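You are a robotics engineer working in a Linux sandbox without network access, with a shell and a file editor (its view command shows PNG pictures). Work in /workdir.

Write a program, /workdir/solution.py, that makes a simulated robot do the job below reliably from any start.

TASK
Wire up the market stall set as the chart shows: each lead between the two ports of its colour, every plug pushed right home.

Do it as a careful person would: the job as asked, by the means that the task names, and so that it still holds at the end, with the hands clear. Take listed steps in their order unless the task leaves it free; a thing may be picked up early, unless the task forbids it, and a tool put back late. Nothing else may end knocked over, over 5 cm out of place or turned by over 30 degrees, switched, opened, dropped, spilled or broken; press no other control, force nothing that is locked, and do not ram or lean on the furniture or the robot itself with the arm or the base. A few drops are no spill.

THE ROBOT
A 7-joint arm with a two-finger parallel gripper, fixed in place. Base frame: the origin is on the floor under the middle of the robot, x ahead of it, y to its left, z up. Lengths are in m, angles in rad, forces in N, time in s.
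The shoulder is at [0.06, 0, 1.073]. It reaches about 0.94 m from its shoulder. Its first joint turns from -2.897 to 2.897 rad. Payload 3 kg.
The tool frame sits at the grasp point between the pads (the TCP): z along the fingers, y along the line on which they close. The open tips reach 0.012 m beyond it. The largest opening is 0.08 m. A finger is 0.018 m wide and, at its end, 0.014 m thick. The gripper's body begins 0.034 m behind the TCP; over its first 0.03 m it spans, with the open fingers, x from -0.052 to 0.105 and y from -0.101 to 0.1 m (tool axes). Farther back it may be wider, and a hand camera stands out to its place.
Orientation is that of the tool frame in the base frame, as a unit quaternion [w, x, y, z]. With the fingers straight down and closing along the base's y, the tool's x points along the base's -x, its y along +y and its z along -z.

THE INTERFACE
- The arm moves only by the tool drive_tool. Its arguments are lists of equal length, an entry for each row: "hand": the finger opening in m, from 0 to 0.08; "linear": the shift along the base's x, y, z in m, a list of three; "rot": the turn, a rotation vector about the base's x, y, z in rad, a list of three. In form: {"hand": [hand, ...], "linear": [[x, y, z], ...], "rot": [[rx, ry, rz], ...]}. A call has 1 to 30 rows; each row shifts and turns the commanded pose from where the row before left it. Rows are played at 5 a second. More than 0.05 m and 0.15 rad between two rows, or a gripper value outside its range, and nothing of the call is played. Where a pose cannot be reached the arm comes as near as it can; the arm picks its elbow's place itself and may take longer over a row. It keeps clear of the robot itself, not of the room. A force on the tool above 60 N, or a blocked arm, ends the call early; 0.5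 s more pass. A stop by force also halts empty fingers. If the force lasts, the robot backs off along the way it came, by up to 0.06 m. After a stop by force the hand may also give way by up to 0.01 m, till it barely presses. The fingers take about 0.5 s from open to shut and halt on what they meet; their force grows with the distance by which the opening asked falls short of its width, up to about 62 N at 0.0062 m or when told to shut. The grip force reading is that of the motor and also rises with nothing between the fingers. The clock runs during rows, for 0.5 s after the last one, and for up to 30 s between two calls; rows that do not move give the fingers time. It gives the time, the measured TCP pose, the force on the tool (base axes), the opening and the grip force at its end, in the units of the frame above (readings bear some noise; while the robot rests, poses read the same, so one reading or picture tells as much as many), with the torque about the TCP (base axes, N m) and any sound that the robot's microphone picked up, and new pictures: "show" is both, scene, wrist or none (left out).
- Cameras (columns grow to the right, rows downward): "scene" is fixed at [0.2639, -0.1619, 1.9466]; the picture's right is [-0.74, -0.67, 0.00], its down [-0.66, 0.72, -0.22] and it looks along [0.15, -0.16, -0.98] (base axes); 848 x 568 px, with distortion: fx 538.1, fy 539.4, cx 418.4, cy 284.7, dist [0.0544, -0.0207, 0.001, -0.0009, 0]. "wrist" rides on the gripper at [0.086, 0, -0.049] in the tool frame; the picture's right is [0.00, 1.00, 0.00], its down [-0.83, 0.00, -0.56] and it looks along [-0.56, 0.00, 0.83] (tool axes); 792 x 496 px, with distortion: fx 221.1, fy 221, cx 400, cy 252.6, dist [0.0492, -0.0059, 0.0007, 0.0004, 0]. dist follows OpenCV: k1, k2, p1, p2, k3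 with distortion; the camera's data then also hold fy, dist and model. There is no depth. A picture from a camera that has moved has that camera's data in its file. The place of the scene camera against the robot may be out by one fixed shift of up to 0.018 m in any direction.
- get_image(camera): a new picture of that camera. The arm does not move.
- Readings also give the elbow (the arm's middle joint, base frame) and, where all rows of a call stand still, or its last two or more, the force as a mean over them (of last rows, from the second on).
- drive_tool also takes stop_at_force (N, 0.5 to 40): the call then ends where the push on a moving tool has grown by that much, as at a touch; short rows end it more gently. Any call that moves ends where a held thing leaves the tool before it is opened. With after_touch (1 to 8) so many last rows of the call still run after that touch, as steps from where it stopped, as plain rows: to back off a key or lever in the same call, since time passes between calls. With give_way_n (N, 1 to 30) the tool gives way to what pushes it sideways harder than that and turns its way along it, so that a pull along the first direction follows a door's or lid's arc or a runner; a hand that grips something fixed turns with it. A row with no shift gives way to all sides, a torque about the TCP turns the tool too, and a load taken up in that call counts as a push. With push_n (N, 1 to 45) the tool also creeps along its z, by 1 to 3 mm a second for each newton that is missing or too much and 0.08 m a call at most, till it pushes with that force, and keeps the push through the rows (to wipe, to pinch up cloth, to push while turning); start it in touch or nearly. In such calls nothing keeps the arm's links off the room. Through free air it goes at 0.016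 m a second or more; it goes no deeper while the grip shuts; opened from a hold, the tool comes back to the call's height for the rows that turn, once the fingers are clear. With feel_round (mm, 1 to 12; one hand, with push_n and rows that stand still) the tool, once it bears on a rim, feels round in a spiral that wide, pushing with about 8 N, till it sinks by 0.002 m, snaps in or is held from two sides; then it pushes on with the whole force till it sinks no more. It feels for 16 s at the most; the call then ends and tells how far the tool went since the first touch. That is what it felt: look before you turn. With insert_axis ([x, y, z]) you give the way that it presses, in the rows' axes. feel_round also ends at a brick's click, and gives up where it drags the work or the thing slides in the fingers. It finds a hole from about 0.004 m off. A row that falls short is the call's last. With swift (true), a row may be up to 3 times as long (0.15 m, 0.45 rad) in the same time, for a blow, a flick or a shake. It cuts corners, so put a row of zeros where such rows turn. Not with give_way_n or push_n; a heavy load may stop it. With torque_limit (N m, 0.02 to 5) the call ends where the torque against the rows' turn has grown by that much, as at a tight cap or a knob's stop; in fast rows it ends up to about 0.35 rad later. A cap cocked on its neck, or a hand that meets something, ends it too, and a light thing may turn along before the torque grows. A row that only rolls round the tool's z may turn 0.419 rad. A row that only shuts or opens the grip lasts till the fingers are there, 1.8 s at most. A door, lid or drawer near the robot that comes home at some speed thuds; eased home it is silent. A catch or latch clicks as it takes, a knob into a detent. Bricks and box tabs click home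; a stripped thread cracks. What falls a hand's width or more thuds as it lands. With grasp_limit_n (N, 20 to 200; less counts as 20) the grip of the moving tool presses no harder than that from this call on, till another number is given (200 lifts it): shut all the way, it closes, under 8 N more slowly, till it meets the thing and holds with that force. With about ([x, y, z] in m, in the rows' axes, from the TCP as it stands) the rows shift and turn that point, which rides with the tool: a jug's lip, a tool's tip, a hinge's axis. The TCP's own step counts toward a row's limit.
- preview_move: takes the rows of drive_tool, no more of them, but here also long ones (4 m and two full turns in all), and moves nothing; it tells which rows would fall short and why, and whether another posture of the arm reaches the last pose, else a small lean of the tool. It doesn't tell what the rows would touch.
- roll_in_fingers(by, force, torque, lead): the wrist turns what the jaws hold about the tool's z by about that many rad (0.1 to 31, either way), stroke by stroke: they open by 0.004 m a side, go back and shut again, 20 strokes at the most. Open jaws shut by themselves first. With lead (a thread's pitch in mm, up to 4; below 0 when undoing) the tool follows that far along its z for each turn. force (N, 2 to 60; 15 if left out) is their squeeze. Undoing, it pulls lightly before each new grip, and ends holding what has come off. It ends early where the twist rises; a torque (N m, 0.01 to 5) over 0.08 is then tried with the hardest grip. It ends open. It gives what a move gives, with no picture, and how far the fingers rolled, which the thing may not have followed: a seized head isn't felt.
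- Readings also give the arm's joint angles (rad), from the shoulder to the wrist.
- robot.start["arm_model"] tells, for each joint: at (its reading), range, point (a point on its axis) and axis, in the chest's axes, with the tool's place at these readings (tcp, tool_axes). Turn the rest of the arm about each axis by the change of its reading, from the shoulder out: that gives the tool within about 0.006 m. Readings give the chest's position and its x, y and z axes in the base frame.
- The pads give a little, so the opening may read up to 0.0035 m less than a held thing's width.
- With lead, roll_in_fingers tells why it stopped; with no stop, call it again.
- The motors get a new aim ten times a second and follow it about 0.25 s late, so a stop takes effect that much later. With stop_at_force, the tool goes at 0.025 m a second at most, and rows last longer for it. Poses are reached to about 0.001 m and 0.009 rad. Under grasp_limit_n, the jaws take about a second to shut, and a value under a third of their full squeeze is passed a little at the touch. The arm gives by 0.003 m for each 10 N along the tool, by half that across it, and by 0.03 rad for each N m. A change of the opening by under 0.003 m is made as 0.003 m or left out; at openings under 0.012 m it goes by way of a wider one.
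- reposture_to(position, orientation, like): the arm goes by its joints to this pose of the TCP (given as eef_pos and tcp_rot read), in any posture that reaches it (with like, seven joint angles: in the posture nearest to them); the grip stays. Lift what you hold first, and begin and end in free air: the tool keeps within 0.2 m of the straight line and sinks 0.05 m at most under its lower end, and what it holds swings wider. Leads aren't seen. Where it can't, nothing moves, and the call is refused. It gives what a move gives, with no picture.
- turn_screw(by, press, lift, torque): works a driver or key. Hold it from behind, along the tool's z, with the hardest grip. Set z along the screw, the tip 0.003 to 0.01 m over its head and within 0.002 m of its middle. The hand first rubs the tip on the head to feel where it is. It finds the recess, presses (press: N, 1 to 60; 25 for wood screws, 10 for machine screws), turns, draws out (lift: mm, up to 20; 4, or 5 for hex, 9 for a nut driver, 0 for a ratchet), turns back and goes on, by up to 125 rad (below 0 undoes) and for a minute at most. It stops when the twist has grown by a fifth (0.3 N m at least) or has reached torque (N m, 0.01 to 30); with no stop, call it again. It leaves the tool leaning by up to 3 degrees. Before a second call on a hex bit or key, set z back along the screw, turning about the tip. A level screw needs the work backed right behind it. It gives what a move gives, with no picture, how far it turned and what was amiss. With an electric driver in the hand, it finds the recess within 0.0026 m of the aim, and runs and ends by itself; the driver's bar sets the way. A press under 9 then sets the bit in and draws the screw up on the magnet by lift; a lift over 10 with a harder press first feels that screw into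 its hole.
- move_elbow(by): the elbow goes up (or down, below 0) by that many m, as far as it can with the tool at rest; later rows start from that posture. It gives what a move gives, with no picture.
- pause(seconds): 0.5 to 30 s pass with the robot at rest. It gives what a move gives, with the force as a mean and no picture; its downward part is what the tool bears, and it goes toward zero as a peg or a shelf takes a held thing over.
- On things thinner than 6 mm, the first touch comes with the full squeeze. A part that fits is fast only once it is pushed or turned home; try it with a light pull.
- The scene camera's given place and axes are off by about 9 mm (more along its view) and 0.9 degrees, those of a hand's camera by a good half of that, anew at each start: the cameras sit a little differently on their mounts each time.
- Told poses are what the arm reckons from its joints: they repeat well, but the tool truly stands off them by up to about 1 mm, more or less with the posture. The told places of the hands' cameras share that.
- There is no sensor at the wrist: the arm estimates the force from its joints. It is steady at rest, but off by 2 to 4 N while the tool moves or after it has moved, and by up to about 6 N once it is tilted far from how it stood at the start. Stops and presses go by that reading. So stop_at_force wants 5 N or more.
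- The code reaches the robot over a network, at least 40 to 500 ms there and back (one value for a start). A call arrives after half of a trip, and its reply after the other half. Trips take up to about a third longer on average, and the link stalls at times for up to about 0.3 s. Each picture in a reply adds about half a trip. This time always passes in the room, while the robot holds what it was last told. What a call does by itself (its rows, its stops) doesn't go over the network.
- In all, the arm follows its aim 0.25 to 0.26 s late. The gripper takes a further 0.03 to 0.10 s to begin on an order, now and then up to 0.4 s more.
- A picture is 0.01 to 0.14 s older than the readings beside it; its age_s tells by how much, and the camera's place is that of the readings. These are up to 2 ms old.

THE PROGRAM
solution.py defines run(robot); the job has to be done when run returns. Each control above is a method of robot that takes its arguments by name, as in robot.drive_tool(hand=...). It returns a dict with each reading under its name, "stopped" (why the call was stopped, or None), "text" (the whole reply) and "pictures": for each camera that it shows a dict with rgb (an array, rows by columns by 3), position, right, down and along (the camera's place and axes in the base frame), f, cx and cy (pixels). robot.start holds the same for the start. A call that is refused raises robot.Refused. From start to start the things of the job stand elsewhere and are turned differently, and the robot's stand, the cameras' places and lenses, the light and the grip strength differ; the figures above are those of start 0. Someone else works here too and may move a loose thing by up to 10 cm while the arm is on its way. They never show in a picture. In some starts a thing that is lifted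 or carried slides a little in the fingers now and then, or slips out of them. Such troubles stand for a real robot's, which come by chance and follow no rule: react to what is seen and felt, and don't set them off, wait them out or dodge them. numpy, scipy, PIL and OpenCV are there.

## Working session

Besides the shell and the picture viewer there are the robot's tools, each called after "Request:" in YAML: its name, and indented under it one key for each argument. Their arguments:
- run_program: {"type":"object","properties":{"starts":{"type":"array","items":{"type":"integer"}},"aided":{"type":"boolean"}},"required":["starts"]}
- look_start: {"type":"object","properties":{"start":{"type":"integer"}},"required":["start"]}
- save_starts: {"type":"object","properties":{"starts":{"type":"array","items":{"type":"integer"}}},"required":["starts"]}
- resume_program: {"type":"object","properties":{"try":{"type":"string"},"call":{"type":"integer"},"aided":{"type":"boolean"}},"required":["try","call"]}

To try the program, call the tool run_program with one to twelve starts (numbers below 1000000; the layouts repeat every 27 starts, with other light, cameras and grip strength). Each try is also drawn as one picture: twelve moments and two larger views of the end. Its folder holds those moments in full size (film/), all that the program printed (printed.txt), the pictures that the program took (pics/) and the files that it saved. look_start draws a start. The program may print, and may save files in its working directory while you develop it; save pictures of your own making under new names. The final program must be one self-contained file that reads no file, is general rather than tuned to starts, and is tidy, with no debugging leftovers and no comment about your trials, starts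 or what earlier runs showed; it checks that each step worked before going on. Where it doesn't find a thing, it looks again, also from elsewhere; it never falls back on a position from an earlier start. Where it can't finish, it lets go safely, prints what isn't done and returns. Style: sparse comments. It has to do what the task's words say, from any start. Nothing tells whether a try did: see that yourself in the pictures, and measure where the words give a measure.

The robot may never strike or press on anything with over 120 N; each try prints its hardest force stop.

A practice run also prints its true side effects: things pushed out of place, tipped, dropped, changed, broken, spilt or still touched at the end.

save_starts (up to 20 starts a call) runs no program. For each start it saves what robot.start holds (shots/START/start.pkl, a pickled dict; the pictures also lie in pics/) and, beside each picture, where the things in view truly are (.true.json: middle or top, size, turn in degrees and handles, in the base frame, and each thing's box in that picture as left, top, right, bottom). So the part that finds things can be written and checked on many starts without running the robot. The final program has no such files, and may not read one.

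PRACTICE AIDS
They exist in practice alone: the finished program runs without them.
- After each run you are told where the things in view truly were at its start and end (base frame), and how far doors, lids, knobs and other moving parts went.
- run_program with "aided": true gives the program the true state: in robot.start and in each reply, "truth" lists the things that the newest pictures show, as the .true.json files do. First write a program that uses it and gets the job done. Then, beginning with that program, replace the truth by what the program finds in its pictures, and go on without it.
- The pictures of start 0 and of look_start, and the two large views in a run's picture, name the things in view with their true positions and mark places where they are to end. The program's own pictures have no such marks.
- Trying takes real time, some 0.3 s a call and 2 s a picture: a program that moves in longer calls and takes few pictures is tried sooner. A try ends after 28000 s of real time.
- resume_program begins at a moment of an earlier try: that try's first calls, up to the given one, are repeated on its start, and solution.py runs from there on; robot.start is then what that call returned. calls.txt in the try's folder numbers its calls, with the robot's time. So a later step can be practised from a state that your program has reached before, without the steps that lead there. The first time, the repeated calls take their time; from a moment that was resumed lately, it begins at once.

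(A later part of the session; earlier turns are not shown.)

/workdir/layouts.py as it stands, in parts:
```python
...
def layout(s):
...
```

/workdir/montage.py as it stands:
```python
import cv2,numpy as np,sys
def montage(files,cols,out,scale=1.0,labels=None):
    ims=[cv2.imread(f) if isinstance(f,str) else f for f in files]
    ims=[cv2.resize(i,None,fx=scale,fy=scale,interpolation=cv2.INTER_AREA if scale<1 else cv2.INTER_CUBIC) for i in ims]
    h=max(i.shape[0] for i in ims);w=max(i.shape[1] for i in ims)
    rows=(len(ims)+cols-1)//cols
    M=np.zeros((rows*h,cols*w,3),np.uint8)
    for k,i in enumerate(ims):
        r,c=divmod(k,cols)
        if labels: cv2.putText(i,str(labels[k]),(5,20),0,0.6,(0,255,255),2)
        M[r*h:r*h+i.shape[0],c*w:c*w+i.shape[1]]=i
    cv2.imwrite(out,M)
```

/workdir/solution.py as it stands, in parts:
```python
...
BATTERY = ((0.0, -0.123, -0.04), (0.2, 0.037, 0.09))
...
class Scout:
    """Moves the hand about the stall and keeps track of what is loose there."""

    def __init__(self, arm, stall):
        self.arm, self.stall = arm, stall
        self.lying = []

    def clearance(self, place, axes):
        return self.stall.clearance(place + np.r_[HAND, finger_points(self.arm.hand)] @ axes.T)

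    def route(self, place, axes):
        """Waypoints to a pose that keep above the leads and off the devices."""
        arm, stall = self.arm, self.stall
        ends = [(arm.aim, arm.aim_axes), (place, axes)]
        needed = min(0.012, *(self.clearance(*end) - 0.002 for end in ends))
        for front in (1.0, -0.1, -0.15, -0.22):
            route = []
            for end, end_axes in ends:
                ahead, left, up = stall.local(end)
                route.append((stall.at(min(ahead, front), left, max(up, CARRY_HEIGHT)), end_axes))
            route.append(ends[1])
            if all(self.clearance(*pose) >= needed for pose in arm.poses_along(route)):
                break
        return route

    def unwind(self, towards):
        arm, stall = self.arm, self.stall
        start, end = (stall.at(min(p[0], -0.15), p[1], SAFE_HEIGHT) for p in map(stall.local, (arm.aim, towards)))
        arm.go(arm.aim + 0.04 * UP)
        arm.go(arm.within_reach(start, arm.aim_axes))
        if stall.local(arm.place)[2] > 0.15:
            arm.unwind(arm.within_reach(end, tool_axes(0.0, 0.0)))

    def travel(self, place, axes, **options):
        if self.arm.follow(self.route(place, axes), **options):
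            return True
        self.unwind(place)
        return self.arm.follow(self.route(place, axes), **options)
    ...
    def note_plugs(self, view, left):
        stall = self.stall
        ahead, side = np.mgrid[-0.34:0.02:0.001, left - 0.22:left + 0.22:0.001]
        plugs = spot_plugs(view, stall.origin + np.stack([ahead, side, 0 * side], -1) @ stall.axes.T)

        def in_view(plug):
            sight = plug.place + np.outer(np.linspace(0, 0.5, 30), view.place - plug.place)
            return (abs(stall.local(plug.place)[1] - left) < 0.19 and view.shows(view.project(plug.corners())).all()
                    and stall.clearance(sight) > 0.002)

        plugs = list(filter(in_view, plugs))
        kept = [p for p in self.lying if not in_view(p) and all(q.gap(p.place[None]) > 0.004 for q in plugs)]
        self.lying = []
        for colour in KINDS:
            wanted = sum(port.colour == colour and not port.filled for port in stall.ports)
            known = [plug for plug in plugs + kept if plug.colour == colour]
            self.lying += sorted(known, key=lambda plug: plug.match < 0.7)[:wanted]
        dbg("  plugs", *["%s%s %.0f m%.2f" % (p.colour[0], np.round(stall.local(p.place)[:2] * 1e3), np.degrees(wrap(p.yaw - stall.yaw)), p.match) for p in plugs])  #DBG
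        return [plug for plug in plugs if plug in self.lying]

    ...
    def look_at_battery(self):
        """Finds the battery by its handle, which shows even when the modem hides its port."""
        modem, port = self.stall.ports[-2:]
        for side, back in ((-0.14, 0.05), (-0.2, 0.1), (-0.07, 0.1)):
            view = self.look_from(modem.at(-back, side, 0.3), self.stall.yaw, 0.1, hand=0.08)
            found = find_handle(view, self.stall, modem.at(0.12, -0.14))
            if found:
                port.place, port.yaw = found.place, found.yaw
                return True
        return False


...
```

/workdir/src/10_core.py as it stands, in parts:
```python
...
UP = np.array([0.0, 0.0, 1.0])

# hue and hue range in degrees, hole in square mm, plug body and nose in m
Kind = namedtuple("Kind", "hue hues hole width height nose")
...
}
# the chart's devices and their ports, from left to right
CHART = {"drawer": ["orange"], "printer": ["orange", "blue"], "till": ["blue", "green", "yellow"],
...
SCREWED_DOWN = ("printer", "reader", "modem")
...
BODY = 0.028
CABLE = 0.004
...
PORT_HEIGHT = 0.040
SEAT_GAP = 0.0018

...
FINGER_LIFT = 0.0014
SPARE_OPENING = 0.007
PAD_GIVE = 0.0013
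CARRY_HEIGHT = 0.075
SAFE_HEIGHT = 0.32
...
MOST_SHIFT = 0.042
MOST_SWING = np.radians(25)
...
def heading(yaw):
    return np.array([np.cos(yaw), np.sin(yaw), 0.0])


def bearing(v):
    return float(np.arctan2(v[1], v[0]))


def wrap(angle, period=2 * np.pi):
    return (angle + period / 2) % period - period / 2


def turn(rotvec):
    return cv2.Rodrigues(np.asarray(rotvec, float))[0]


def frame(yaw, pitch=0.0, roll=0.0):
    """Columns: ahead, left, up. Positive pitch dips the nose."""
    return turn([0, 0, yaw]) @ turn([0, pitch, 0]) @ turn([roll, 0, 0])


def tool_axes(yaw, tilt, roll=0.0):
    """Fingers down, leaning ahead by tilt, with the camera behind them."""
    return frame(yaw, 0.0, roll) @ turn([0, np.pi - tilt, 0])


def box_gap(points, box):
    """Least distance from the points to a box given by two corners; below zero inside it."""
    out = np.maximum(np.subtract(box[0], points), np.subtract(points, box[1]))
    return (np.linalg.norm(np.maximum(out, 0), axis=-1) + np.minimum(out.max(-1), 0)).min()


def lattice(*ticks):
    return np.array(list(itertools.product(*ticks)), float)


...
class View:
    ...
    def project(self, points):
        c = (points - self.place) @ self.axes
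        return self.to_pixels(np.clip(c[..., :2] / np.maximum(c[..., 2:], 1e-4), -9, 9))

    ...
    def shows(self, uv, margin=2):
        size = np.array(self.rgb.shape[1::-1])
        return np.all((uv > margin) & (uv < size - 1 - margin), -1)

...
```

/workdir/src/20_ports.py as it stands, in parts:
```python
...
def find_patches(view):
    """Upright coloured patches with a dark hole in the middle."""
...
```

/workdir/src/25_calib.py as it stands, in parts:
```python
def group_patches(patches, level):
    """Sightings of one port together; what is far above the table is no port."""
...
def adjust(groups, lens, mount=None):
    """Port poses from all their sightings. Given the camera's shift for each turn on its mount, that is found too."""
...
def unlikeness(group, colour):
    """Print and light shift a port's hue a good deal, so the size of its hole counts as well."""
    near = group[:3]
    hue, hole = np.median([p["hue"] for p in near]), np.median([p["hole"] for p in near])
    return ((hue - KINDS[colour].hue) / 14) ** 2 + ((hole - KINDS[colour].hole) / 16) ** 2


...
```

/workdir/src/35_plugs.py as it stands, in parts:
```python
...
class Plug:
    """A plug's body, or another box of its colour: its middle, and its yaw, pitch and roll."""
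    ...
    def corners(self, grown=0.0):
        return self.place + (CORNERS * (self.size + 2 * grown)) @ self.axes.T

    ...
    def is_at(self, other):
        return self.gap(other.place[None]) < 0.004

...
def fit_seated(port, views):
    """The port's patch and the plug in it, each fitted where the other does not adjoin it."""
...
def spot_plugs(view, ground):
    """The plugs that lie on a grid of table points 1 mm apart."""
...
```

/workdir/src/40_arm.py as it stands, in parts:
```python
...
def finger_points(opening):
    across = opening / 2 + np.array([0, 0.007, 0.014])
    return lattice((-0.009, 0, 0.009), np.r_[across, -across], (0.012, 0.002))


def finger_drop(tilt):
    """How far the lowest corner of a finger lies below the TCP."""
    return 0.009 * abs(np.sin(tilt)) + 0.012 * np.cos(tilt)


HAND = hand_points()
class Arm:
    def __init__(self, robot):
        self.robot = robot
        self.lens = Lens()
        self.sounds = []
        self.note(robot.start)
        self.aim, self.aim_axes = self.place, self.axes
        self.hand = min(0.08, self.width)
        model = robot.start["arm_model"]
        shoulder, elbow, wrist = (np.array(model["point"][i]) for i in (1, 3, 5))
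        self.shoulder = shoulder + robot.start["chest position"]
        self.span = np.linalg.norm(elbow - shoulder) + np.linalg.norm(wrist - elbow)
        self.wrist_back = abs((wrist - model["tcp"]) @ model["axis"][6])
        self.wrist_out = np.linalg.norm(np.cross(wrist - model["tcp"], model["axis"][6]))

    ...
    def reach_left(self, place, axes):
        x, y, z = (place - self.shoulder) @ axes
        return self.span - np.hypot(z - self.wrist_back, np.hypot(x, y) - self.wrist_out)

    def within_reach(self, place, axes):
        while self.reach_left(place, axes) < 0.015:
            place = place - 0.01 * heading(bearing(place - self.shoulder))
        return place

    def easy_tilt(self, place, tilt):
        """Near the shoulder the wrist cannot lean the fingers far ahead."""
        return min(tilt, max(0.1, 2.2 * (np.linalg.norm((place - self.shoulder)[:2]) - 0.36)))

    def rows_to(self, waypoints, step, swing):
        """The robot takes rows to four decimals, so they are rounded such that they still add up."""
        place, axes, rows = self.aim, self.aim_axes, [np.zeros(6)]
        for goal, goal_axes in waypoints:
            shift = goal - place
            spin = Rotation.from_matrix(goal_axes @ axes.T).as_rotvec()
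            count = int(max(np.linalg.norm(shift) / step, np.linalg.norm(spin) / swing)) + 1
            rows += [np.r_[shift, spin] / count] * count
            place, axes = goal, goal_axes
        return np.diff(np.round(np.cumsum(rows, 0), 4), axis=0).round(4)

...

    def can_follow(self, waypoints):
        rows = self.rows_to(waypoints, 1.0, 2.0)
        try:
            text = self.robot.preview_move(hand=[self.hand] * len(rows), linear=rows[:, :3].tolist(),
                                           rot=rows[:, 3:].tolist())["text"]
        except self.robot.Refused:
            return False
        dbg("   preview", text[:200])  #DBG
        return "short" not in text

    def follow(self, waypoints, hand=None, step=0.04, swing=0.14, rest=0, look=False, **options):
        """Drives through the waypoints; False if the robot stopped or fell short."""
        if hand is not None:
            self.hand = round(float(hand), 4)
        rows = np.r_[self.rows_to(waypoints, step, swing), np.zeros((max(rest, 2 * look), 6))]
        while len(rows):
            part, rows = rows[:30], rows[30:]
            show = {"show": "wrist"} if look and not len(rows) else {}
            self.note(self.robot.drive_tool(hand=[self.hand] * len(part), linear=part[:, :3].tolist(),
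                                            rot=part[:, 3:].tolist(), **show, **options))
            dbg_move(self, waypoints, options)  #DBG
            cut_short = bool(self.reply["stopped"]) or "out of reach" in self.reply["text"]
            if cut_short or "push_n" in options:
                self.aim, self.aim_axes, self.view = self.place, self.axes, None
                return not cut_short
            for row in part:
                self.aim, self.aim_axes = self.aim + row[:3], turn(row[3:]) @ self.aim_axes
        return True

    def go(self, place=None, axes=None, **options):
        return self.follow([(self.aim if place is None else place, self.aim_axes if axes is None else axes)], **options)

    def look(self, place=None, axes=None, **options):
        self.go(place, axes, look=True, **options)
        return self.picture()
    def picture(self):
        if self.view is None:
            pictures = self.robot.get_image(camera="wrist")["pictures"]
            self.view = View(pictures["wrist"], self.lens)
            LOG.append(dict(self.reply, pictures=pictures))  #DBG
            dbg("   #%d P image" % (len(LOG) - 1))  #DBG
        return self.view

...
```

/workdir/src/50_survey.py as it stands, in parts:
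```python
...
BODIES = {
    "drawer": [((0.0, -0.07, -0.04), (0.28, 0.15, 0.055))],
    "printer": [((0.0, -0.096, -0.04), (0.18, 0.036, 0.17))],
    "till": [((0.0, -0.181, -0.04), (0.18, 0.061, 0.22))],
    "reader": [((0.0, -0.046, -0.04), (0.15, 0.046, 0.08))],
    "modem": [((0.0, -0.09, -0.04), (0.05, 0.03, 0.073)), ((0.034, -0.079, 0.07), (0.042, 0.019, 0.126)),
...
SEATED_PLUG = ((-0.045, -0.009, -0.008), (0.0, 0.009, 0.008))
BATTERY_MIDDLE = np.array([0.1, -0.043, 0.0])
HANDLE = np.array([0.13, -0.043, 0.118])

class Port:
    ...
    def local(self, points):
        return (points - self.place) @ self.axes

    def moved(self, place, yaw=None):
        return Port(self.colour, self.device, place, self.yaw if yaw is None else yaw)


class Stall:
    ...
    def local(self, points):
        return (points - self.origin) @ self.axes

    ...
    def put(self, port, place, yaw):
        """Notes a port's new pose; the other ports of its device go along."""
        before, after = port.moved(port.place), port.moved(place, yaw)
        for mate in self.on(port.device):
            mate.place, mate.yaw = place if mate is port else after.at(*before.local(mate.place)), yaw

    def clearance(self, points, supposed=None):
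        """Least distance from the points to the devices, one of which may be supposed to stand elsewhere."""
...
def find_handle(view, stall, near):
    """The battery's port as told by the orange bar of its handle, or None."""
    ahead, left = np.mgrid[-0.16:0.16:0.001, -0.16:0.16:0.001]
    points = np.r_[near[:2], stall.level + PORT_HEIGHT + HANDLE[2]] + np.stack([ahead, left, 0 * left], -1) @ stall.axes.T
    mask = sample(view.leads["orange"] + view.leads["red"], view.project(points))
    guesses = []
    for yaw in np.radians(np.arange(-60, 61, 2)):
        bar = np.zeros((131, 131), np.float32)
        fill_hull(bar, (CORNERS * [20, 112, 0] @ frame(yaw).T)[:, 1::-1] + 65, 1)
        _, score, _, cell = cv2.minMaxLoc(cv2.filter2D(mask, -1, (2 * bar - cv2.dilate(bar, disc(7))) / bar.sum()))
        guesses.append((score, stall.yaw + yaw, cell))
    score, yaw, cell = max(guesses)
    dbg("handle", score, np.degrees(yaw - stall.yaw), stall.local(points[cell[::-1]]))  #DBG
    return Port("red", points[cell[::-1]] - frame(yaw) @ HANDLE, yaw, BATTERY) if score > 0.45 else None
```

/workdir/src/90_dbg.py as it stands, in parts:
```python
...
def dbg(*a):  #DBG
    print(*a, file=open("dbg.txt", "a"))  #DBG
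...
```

View /workdir/viz/a.png

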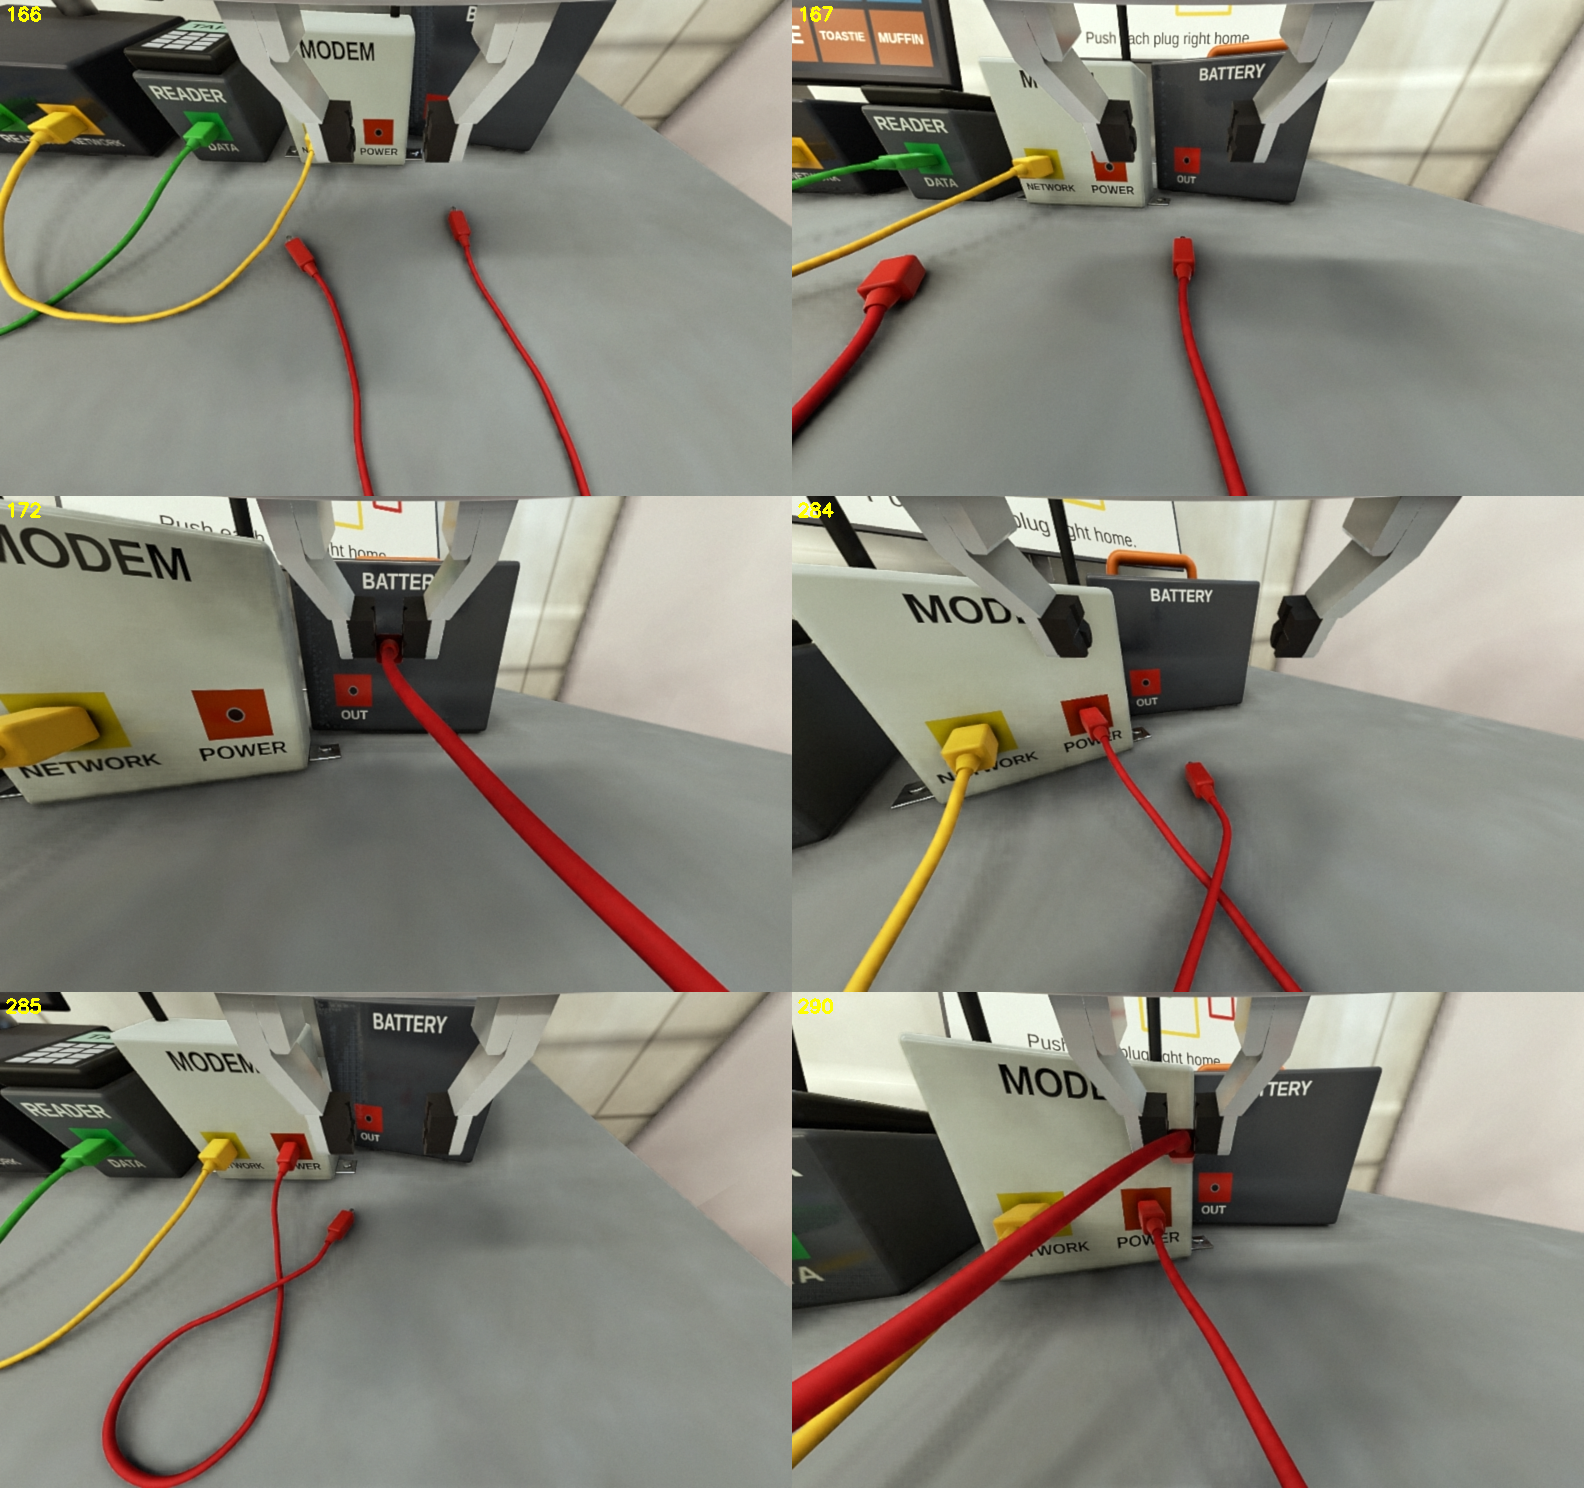

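```bash
cd /workdir && python - <<'E'
s=open('src/10_core.py').read()
old=s[s.index('# hue and hue range'):s.index("# the chart's devices")]
new='''# hue and hue range in degrees, hole in square mm, plug body and nose in m, the rolls at which it goes in
Kind = namedtuple("Kind", "hue hues hole width height nose rolls", defaults=[(0.0,)])
KINDS = {
    "orange": Kind(21, (11, 35), 143, 0.015, 0.015, 0.013),
    "blue": Kind(218, (195, 250), 103, 0.017, 0.010, 0.009),
    "green": Kind(117, (85, 165), 100, 0.017, 0.010, 0.009),
    "yellow": Kind(45, (35, 72), 143, 0.015, 0.015, 0.013),
    "red": Kind(0, (-30, 11), 48, 0.012, 0.012, 0.010, (0.0, 0.3, -0.3, 0.45, -0.45, 0.58, -0.58)),
}
'''
s=s.replace(old,new)
old=s[s.index('SEAT_GAP'):s.index('SPARE_OPENING')]
new='''SEAT_GAP = 0.0013
LEAD_LENGTH = 0.36

# the fingers' lean, their place ahead of the body's rear end and above its underside, and the plug's roll
Hold = namedtuple("Hold", "tilt along lift roll", defaults=[0.0014, 0.0])
TABLE_HOLDS = [Hold(0.55, 0.001), Hold(0.585, -0.004)]
PRESS_HOLDS = [Hold(0.78, -0.001, -0.004), *TABLE_HOLDS]
'''
s=s.replace(old,new)
open('src/10_core.py','w').write(s)

s=open('src/40_arm.py').read()
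s=s.replace('''        self.sounds = []
''','''        self.sounds = []
        self.stall = None
''')
old=s[s.index('    def rows_to'):s.index('    def can_follow')]
new='''    def clearance(self, place, axes):
        return self.stall.clearance(place + np.r_[HAND, finger_points(self.hand)] @ axes.T) if self.stall else 1.0

    def poses_along(self, waypoints, step=0.012, swing=0.1, start=None):
        place, axes = start or (self.aim, self.aim_axes)
        for goal, goal_axes in waypoints:
            shift, spin = goal - place, spin_between(axes, goal_axes)
            count = int(max(np.linalg.norm(shift) / step, np.linalg.norm(spin) / swing)) + 1
            for share in np.arange(1, count + 1) / count:
                yield place + share * shift, turn(share * spin) @ axes
            place, axes = goal, goal_axes

    def is_clear(self, waypoints, margin):
        return all(self.clearance(*pose) >= margin for pose in self.poses_along(waypoints))

    def paced(self, waypoints, step, swing):
        """A pose for each row; they lie closer together where the hand is near a device."""
        last = (self.aim, self.aim_axes)
        for pose in self.poses_along(waypoints, step, swing):
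            near = min(self.clearance(*pose), self.clearance(*last) + 0.006) < 0.011
            yield from self.poses_along([pose], 0.005, 0.04, last) if near else [pose]
            last = pose

    def rows_through(self, poses):
        """The robot takes rows to four decimals, so they are rounded such that they still add up."""
        poses = [(self.aim, self.aim_axes), *poses]
        rows = [np.r_[b[0] - a[0], spin_between(a[1], b[1])] for a, b in zip(poses, poses[1:])]
        return np.diff(np.round(np.cumsum([np.zeros(6), *rows], 0), 4), axis=0).round(4)

'''
s=s.replace(old,new)
s=s.replace("rows = self.rows_to(waypoints, 1.0, 2.0)","rows = self.rows_through(self.poses_along(waypoints, 1.0, 2.0))")
s=s.replace("rows = np.r_[self.rows_to(waypoints, step, swing), np.zeros((max(rest, 2 * look), 6))]","rows = np.r_[self.rows_through(self.paced(waypoints, step, swing)), np.zeros((max(rest, 2 * look), 6))]")
s=s.replace('''turn(row[3:]) @ self.aim_axes
        return True
''','''turn(row[3:]) @ self.aim_axes
        # A stop leaves the robot's own aim unknown; at rest in free air it shows again.
        if look and np.linalg.norm(spin_between(self.aim_axes, self.axes)) > 0.009:
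            self.aim_axes = self.axes
        if look and np.linalg.norm(self.aim - self.place) > 0.002:
            self.aim = self.place
        return True
''')
open('src/40_arm.py','w').write(s)

s=open('src/10_core.py').read()
s=s.replace('''def frame(yaw''','''def spin_between(axes, goal_axes):
    return Rotation.from_matrix(goal_axes @ axes.T).as_rotvec()


def frame(yaw''')
open('src/10_core.py','w').write(s)

s=open('src/50_survey.py').read()
s=s.replace("BATTERY_MIDDLE = np.array([0.1, -0.043, 0.0])\n","")
s=s.replace('''Port("red", points[cell[::-1]] - frame(yaw) @ HANDLE, yaw, BATTERY)''','''stall.ports[-1].moved(points[cell[::-1]] - frame(yaw) @ HANDLE, yaw)''')
open('src/50_survey.py','w').write(s)
E
cat > src/60_scout.py <<'E'
# ---------------------------------------------------------------- moving and looking

class Scout:
    """Moves the hand about the stall and keeps track of what is loose there."""

    def __init__(self, arm, stall):
        self.arm, self.stall = arm, stall
        self.lying, self.steep_view = [], None

    def route(self, place, axes):
        """Waypoints to a pose that keep above the leads and off the devices."""
        arm, stall = self.arm, self.stall
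        ends = [(arm.aim, arm.aim_axes), (place, axes)]
        needed = min(0.012, *(arm.clearance(*end) - 0.002 for end in ends))
        for front in (1.0, -0.06, -0.1, -0.15, -0.22):
            route = []
            for end, end_axes in ends:
                ahead, left, up = stall.local(end)
                route.append((stall.at(min(ahead, front), left, max(up, CARRY_HEIGHT)), end_axes))
            route.append(ends[1])
            if arm.is_clear(route, needed):
                break
        return route

    def unwind(self, towards):
        arm, stall = self.arm, self.stall
        start, end = (stall.at(min(p[0], -0.15), p[1], SAFE_HEIGHT) for p in map(stall.local, (arm.aim, towards)))
        arm.go(arm.aim + 0.04 * UP)
        arm.go(arm.within_reach(start, arm.aim_axes))
        if stall.local(arm.place)[2] > 0.15:
            arm.unwind(arm.within_reach(end, tool_axes(0.0, 0.0)))

    def travel(self, place, axes, **options):
        if self.arm.follow(self.route(place, axes), **options):
            return True
        self.unwind(place)
        return self.arm.follow(self.route(place, axes), **options)

    def look_from(self, place, yaw, tilt, hand=0.03):
        axes = tool_axes(yaw, self.arm.easy_tilt(place, tilt))
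        place = self.arm.within_reach(place, axes)
        while self.arm.clearance(place, axes) < 0.02:
            place = place - 0.01 * self.stall.axes[:, 0]
        self.travel(place, axes, hand=hand, look=True)
        return self.arm.picture()

    def note_plugs(self, view, left):
        stall = self.stall
        ahead, side = np.mgrid[-0.34:0.02:0.001, left - 0.22:left + 0.22:0.001]
        plugs = spot_plugs(view, stall.origin + np.stack([ahead, side, 0 * side], -1) @ stall.axes.T)

        def in_view(plug):
            sight = plug.place + np.outer(np.linspace(0, 0.5, 30), view.place - plug.place)
            return (abs(stall.local(plug.place)[1] - left) < 0.19 and view.shows(view.project(plug.corners())).all()
                    and stall.clearance(sight) > 0.002)

        plugs = list(filter(in_view, plugs))
        kept = [p for p in self.lying if not in_view(p) and not any(q.is_at(p) for q in plugs)]
        self.lying = []
        for colour in KINDS:
            known = [plug for plug in plugs + kept if plug.colour == colour]
            self.lying += sorted(known, key=lambda plug: plug.match < 0.7)[:len(stall.free(colour))]
        dbg("  plugs", *["%s%s %.0f m%.2f" % (p.colour[0], np.round(stall.local(p.place)[:2] * 1e3), np.degrees(wrap(p.yaw - stall.yaw)), p.match) for p in plugs])  #DBG

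    def look_down(self, point, height=0.115):
        """Takes a steep view of a point on the table and notes the plugs that it shows."""
        stall = self.stall
        place = np.r_[point[:2], stall.level + height] - 0.015 * stall.axes[:, 0]
        self.steep_view = self.look_from(place, stall.yaw, 0.05)
        self.note_plugs(self.steep_view, stall.local(point)[1])

    def sweep(self, enough, sides=(0.33, 0.0, -0.33), ahead=-0.17):
        if self.stall.local(self.arm.aim)[1] < 0:
            sides = sides[::-1]
        for side in sides:
            if not enough():
                self.look_down(self.stall.at(ahead, side, 0), height=0.16)

    def likely_place(self, port):
        """Where a loose port was last seen, or else a place past its end of the row."""
        if port.place is not None:
            return port.place
        return self.stall.ports[1].at(0, 0.13) if port.device == "drawer" else self.stall.ports[-2].at(0, -0.11)

    def place_loose(self, port, patches, sightings):
        """Takes the pose of a loose device from its port's patches, if there are enough of them."""
        stall = self.stall
        others = [other.place for other in stall.ports if other.device != port.device and other.place is not None]
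        for group in group_patches(patches, stall.level):
            place = group[0]["pose"][:3]
            if (len(group) >= sightings and np.linalg.norm(place - self.likely_place(port)) < 0.18
                    and np.linalg.norm(others - place, axis=1).min() > 0.04 and unlikeness(group, port.colour) < 20):
                pose = adjust([group], self.arm.lens)[0]
                if abs(pose[2] - stall.level - PORT_HEIGHT) < 0.004:
                    stall.put(port, pose[:3], pose[3])
                    dbg("loose", port.colour, len(group), np.round(stall.local(port.place) * 1e3, 1), np.degrees(port.yaw - stall.yaw))  #DBG
                    return True
        return False

    def look_at_port(self, port):
        patches = []
        for swing, back in ((0.4, 0.07), (-0.3, 0.07), (0.0, 0.16), (0.5, 0.12), (-0.5, 0.12), (0.15, 0.08)):
            yaw = port.yaw + swing
            place = self.likely_place(port) + 0.06 * UP - (back + 0.08 * (port.place is None)) * heading(yaw)
            patches += find_patches(self.look_from(place, yaw, 0.45, hand=0.08))
            if self.place_loose(port, patches, 2):
                return True
            self.place_loose(port, patches, 1)
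        return False

    def look_at_battery(self):
        """Finds the battery by its handle, which shows even when the modem hides its port."""
        modem, port = self.stall.ports[-2:]
        for side, back in ((-0.14, 0.05), (-0.2, 0.1), (-0.07, 0.1)):
            view = self.look_from(modem.at(-back, side, 0.3), self.stall.yaw, 0.1, hand=0.08)
            found = find_handle(view, self.stall, modem.at(0.12, -0.14))
            if found:
                self.stall.put(port, found.place, found.yaw)
                return True
        return False

    def look_at_seat(self, port, left):
        return self.look_from(port.at(-0.04, left, 0.1), self.stall.yaw, 0.2, hand=0.06)

    def seated(self, port, views):
        """The plug that the views show in a port, and how far it stands out."""
        patch, plug = fit_seated(port, views)
        face = patch.place if patch.match > 0.6 else port.place
        if port.device not in SCREWED_DOWN and np.linalg.norm(face - port.place) > 0.0015:
            self.stall.put(port, np.r_[face[:2], port.place[2]], port.yaw)
        gap = (face - plug.at(BODY)) @ port.axes[:, 0]
        dbg("  seat", port.colour, "%.1f m%.2f %.2f" % (gap * 1e3, plug.match, patch.match), np.round(port.local(plug.at(BODY)) * 1e3, 1))  #DBG
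        return (plug, gap) if plug.match > 0.55 else (None, np.inf)


E
cat > src/65_room.py <<'E'
# ---------------------------------------------------------------- making room

def hold_pose(plug, hold):
    """The tool's pose when it holds a plug in this way."""
    axes = frame(*plug.angles[:2], hold.roll)
    above = hold.lift + finger_drop(hold.tilt) - plug.kind.height / 2
    return plug.at(hold.along) + above * axes[:, 2], axes @ tool_axes(0.0, hold.tilt)


def best_hold(arm, port, holds, out=0.0, supposed=None, enough=0.005):
    """The first hold that leaves the hand enough room with the plug so far out, or the best; and that room."""
    def room(hold):
        place, axes = hold_pose(Plug(port.colour, port.at(-BODY / 2 - out), [port.yaw, 0, 0]), hold)
        hand = place + HAND @ axes.T
        swept = np.concatenate([hand - back * port.axes[:, 0] for back in (0, 0.02, 0.05)])
        return min(arm.stall.clearance(swept, supposed), hand[:, 2].min() - arm.stall.level - CABLE,
                   arm.reach_left(place, axes) - 0.004, enough)

    best = (-np.inf, None)
    for hold, roll in itertools.product(holds, KINDS[port.colour].rolls):
        if best[0] < enough:
            hold = hold._replace(roll=roll)
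            best = max(best, (room(hold), hold))
    return best[::-1]


def has_room(arm, port, margin, supposed=None):
    """Whether a plug can be set into the port and then pressed home."""
    return all(best_hold(arm, port, holds, out, supposed, margin)[1] >= margin
               for holds, out in ((TABLE_HOLDS, 0.003), (PRESS_HOLDS, 0.0)))


def middle_of(device):
    return np.mean(BODIES[device][0], 0) * [1, 1, 0]


def shifted(port, shift, swing):
    """A lone port after its device has been shifted, and turned about its middle."""
    middle = middle_of(port.device)
    return port.moved(port.at(*middle) + shift - frame(port.yaw + swing) @ middle, port.yaw + swing)


class LooseEnd:
    """The drawer or the battery, which may stand so that the hand cannot get at its port or its neighbour's."""

    def __init__(self, scout, port, neighbour):
        self.scout, self.arm, self.stall = scout, scout.arm, scout.stall
        self.port, self.neighbour, self.first = port, neighbour, port.moved(port.place)
        self.middle = middle_of(port.device)

    def offset(self, pose):
        return pose.at(*self.middle) - self.first.at(*self.middle), wrap(pose.yaw - self.first.yaw)

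    def in_place(self, pose):
        shift, swing = self.offset(pose)
        return np.linalg.norm(shift) < MOST_SHIFT and abs(swing) < MOST_SWING

    def outline(self, pose):
        low, high = BODIES[pose.device][0]
        ticks = [np.linspace(low[i], high[i], 15) for i in (0, 1)]
        return pose.place + lattice(*ticks, [0.002 - PORT_HEIGHT]) @ pose.axes.T

    def gap_to_others(self, points):
        return self.stall.clearance(points, self.port.moved(None))

    def would_do(self, pose, margin):
        free = [pose] * (not self.port.filled) + [self.neighbour] * (not self.neighbour.filled)
        return all(has_room(self.arm, port, margin, pose) for port in free)

    def plan_push(self):
        """The least push on its face that makes room: the fingers' way and where it leaves the port."""
        port = self.port
        low, high = BODIES[port.device][0]
        places = np.linspace(low[1] + 0.018, high[1] - 0.018, 5)
        for way, slant, left in lattice(np.arange(0.006, 0.04, 0.004), (0, -0.45, 0.45), places):
            # A box on its four corners slides along the push and turns with its moment.
            shift, contact = way * heading(slant), np.array([0, left, 0.025])
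            swing = np.cross(contact - self.middle, shift)[2] / np.sum((low - self.middle)[:2] ** 2)
            pose = shifted(port, port.axes @ shift, swing)
            if (not self.in_place(pose) or self.gap_to_others(self.outline(pose)) < 0.003
                    or (port.filled and abs(left) < 0.04)):
                continue
            path = [(at.at(*contact + [ahead, 0, 0]), tool_axes(at.yaw, 0.7))
                    for at, ahead in ((port, -0.035), (port, -0.012), (pose, -0.011), (pose, -0.04))]
            if (all(self.gap_to_others(place + HAND @ axes.T) > 0.005 and self.arm.reach_left(place, axes) > 0.01
                    for place, axes in path) and self.would_do(pose, 0.007)):
                dbg("push", port.device, way, slant, left, np.degrees(swing))  #DBG
                return path, pose
        return None

    def push(self, path, pose):
        arm, port = self.arm, self.port
        if not self.scout.travel(*path[0], hand=0.0):
            return
        if arm.follow(path[1:-1], step=0.003, stop_at_force=40):
            self.stall.put(port, pose.place, pose.yaw)
        arm.go(arm.aim - 0.03 * port.axes[:, 0], step=0.01)
        if port.filled:
            self.scout.seated(port, [self.scout.look_at_seat(port, left) for left in (0.03, -0.07)])
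        else:
            self.scout.look_at_port(port)

    def plan_slide(self):
        """The least move of the battery by its handle, sideways first, that makes room."""
        axes = self.stall.axes
        moves = lattice(np.arange(-8, 8) * 0.01, np.arange(-9, 1) * 0.01, np.arange(-4, 11) * 0.07)
        effort = np.column_stack([np.hypot(moves[:, 0], moves[:, 1]) / MOST_SHIFT, np.abs(moves[:, 2]) / MOST_SWING])
        for ahead, left, swing in moves[np.argsort(np.linalg.norm(effort, 3, axis=1))]:
            pose = shifted(self.port, axes @ [ahead, left, 0], swing)
            outline = self.outline(pose)
            if (box_gap(self.neighbour.local(outline), BEHIND_BATTERY) > 0 and self.gap_to_others(outline) > 0.01
                    and self.neighbour.local(outline)[:, 1].min() > -0.34
                    and all(self.would_do(shifted(pose, axes @ [error, 0.008, 0], 0), 0.005) for error in (0.008, -0.008))):
                dbg("slide", ahead, left, np.degrees(swing))  #DBG
                return [shifted(self.port, axes @ [0, left, 0], swing), pose]
        return None

    def slide(self, poses):
        """Slides the battery by its handle through the given poses of its port."""
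        arm, port = self.arm, self.port

        def at_handle(pose, rise=0.0):
            return pose.at(*HANDLE) + rise * UP, tool_axes(pose.yaw, 0.42) @ turn([0, 0, -np.pi / 2])

        def above(place, axes):
            return [(place - 0.06 * axes[:, 2], axes), (place + 0.13 * UP - 0.1 * self.stall.axes[:, 0], axes)]

        place, axes = at_handle(port)
        way_in = above(place, axes)[::-1]
        if not arm.can_follow(way_in + [at_handle(pose) for pose in [port] + poses]):
            self.scout.unwind(place)
        if arm.follow(way_in, hand=0.045) and arm.go(place, step=0.01, stop_at_force=10):
            arm.go(hand=0.0, rest=3)
            if 0.01 < arm.width < 0.022:
                # Bearing part of its weight keeps it from tipping.
                arm.follow([at_handle(pose, 0.006) for pose in [port] + poses], step=0.004, swing=0.035, rest=2)
                yaw = bearing(np.cross(UP, arm.axes[:, 0]))
                self.stall.put(port, np.r_[(arm.place - frame(yaw) @ HANDLE)[:2], port.place[2]], yaw)
                arm.go(np.r_[arm.place[:2], place[2]], arm.axes, step=0.002)
            arm.go(hand=0.045, rest=2)
        arm.follow(above(arm.aim, arm.aim_axes) + [(self.neighbour.at(-0.1, -0.14, 0.24), tool_axes(port.yaw, 0.1))])

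    def make_room(self):
        """Moves it as little as it takes; False if it was left as it stood."""
        for tries in range(3):
            if self.would_do(self.port, 0.003):
                return tries > 0
            if plan := self.plan_push():
                self.push(*plan)
            elif self.port.device == "battery" and self.scout.look_at_battery():
                if poses := self.plan_slide():
                    self.slide(poses)
                self.scout.look_at_port(self.port)
            else:
                return tries > 0
        return True

    def put_back(self):
        """Brings the battery back near its first pose, if it had to go far."""
        for _ in range(3):
            if self.in_place(self.port) or not self.scout.look_at_battery():
                return
            shift, swing = self.offset(self.port)
            shift *= min(1, 0.7 * MOST_SHIFT / max(np.linalg.norm(shift), 1e-6))
            self.slide([shifted(self.first, shift, np.clip(swing, -0.75 * MOST_SWING, 0.75 * MOST_SWING))])
            self.scout.look_at_battery()


E
python - <<'E'
s=open('/workdir/src/65_room.py').read()
old=s[s.index("            outline = self.outline(pose)\n"):s.index('                dbg("slide"')]
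new='''            outline = self.outline(pose)
            behind, beside, _ = np.abs(self.neighbour.local(outline)).max(0)
            astray = (shifted(pose, axes @ [error, 0.008, 0], 0) for error in (0.008, -0.008))
            if (behind < 0.29 and beside < 0.34 and self.gap_to_others(outline) > 0.01
                    and all(self.would_do(other, 0.005) for other in astray)):
'''
open('/workdir/src/65_room.py','w').write(s.replace(old,new))
E
cat > t25.py <<'E'
from layouts import *
import lib,time
lib.dbg=lambda *a: print('     ',*[round(x,3) if isinstance(x,float) else x for x in a])
for s in range(27):
    st,arm,T=layout(s); arm.stall=st; sc=Scout(arm,st); o=[]
    for k,p in enumerate(st.ports):
        h,r=best_hold(arm,p,TABLE_HOLDS)
        if h!=TABLE_HOLDS[0] or r<0.005: o.append('p%d %s%.2f:%.0f/%.0f/%.0f'%(k,'SL'[h.along<0],h.roll,r*1e3,1e3*best_hold(arm,p,TABLE_HOLDS,0.003,enough=1)[1],1e3*best_hold(arm,p,PRESS_HOLDS,enough=1)[1]))
    print(s,*o)
    for e in (LooseEnd(sc,*st.ports[:2]),LooseEnd(sc,*st.ports[:-3:-1])):
        if e.port.device=='drawer' and has_room(arm,e.port,0.003): e.port.filled=True
        if not e.would_do(e.port,0.003):
            t=time.time(); pl=e.plan_push()
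            if not pl: print('      no push',e.port.device); 
            if not pl and e.port.device=='battery': e.plan_slide()
            if pl: print('       back',np.round(e.neighbour.local(e.outline(e.port)).max(0)[0],3),np.round(e.neighbour.local(e.outline(pl[1])).max(0)[0],3))
            if time.time()-t>2: print('      t',time.time()-t)
E
python t25.py
```

```text
0 p9 L0.58:-2/-0/-2
      push battery 0.014 -0.45 -0.105 4.858
       back 0.265 0.27
1
2 p1 L0.00:-0/3/5 p9 L0.58:-2/0/-2
      push drawer 0.006 0.0 -0.052 0.998
       back 0.244 0.252
      push battery 0.03 -0.45 -0.105 10.41
       back 0.259 0.27
3
4 p0 L0.00:-0/1/1
      no push drawer
5 p9 L0.58:-4/-2/-4
      push battery 0.03 -0.45 -0.105 10.41
       back 0.256 0.268
6 p0 L0.00:5/12/10 p9 S0.30:5/17/14
7 p0 L0.00:5/9/8 p1 L0.00:-5/-4/-2 p9 L0.00:-25/-25/-25
      push drawer 0.01 0.0 -0.052 1.663
       back 0.238 0.251
      no push battery
      slide -0.02 -0.02 28.075
      t 3.92838716506958
8 p0 L0.00:5/8/9 p9 S0.45:-21/-23/-21
      no push battery
      slide -0.01 -0.01 20.054
      t 2.471491575241089
9 p3 L0.00:3/6/8
10 p0 L0.00:-1/2/4 p8 L-0.58:3/5/3
      push drawer 0.022 0.45 0.04 -2.421
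       back 0.31 0.324
11
12 p1 L0.00:-4/-2/-0
      push drawer 0.01 0.0 -0.052 1.663
       back 0.245 0.252
13
14 p1 L0.00:-2/1/3
      push drawer 0.006 0.0 -0.052 0.998
       back 0.242 0.25
15 p0 L0.00:5/8/8
16
17 p0 L0.00:1/3/8 p9 S0.45:5/15/14
18 p0 L0.00:4/6/8
19 p9 L0.58:0/3/0
      push battery 0.01 -0.45 -0.105 3.47
       back 0.257 0.262
20
21
22 p0 L0.00:5/8/8 p9 S0.58:-3/-2/-3
      push battery 0.018 -0.45 -0.105 6.246
       back 0.247 0.254
23
24 p0 L0.00:5/7/8 p9 S0.30:5/17/14
25
26 p9 S0.58:5/10/10
```

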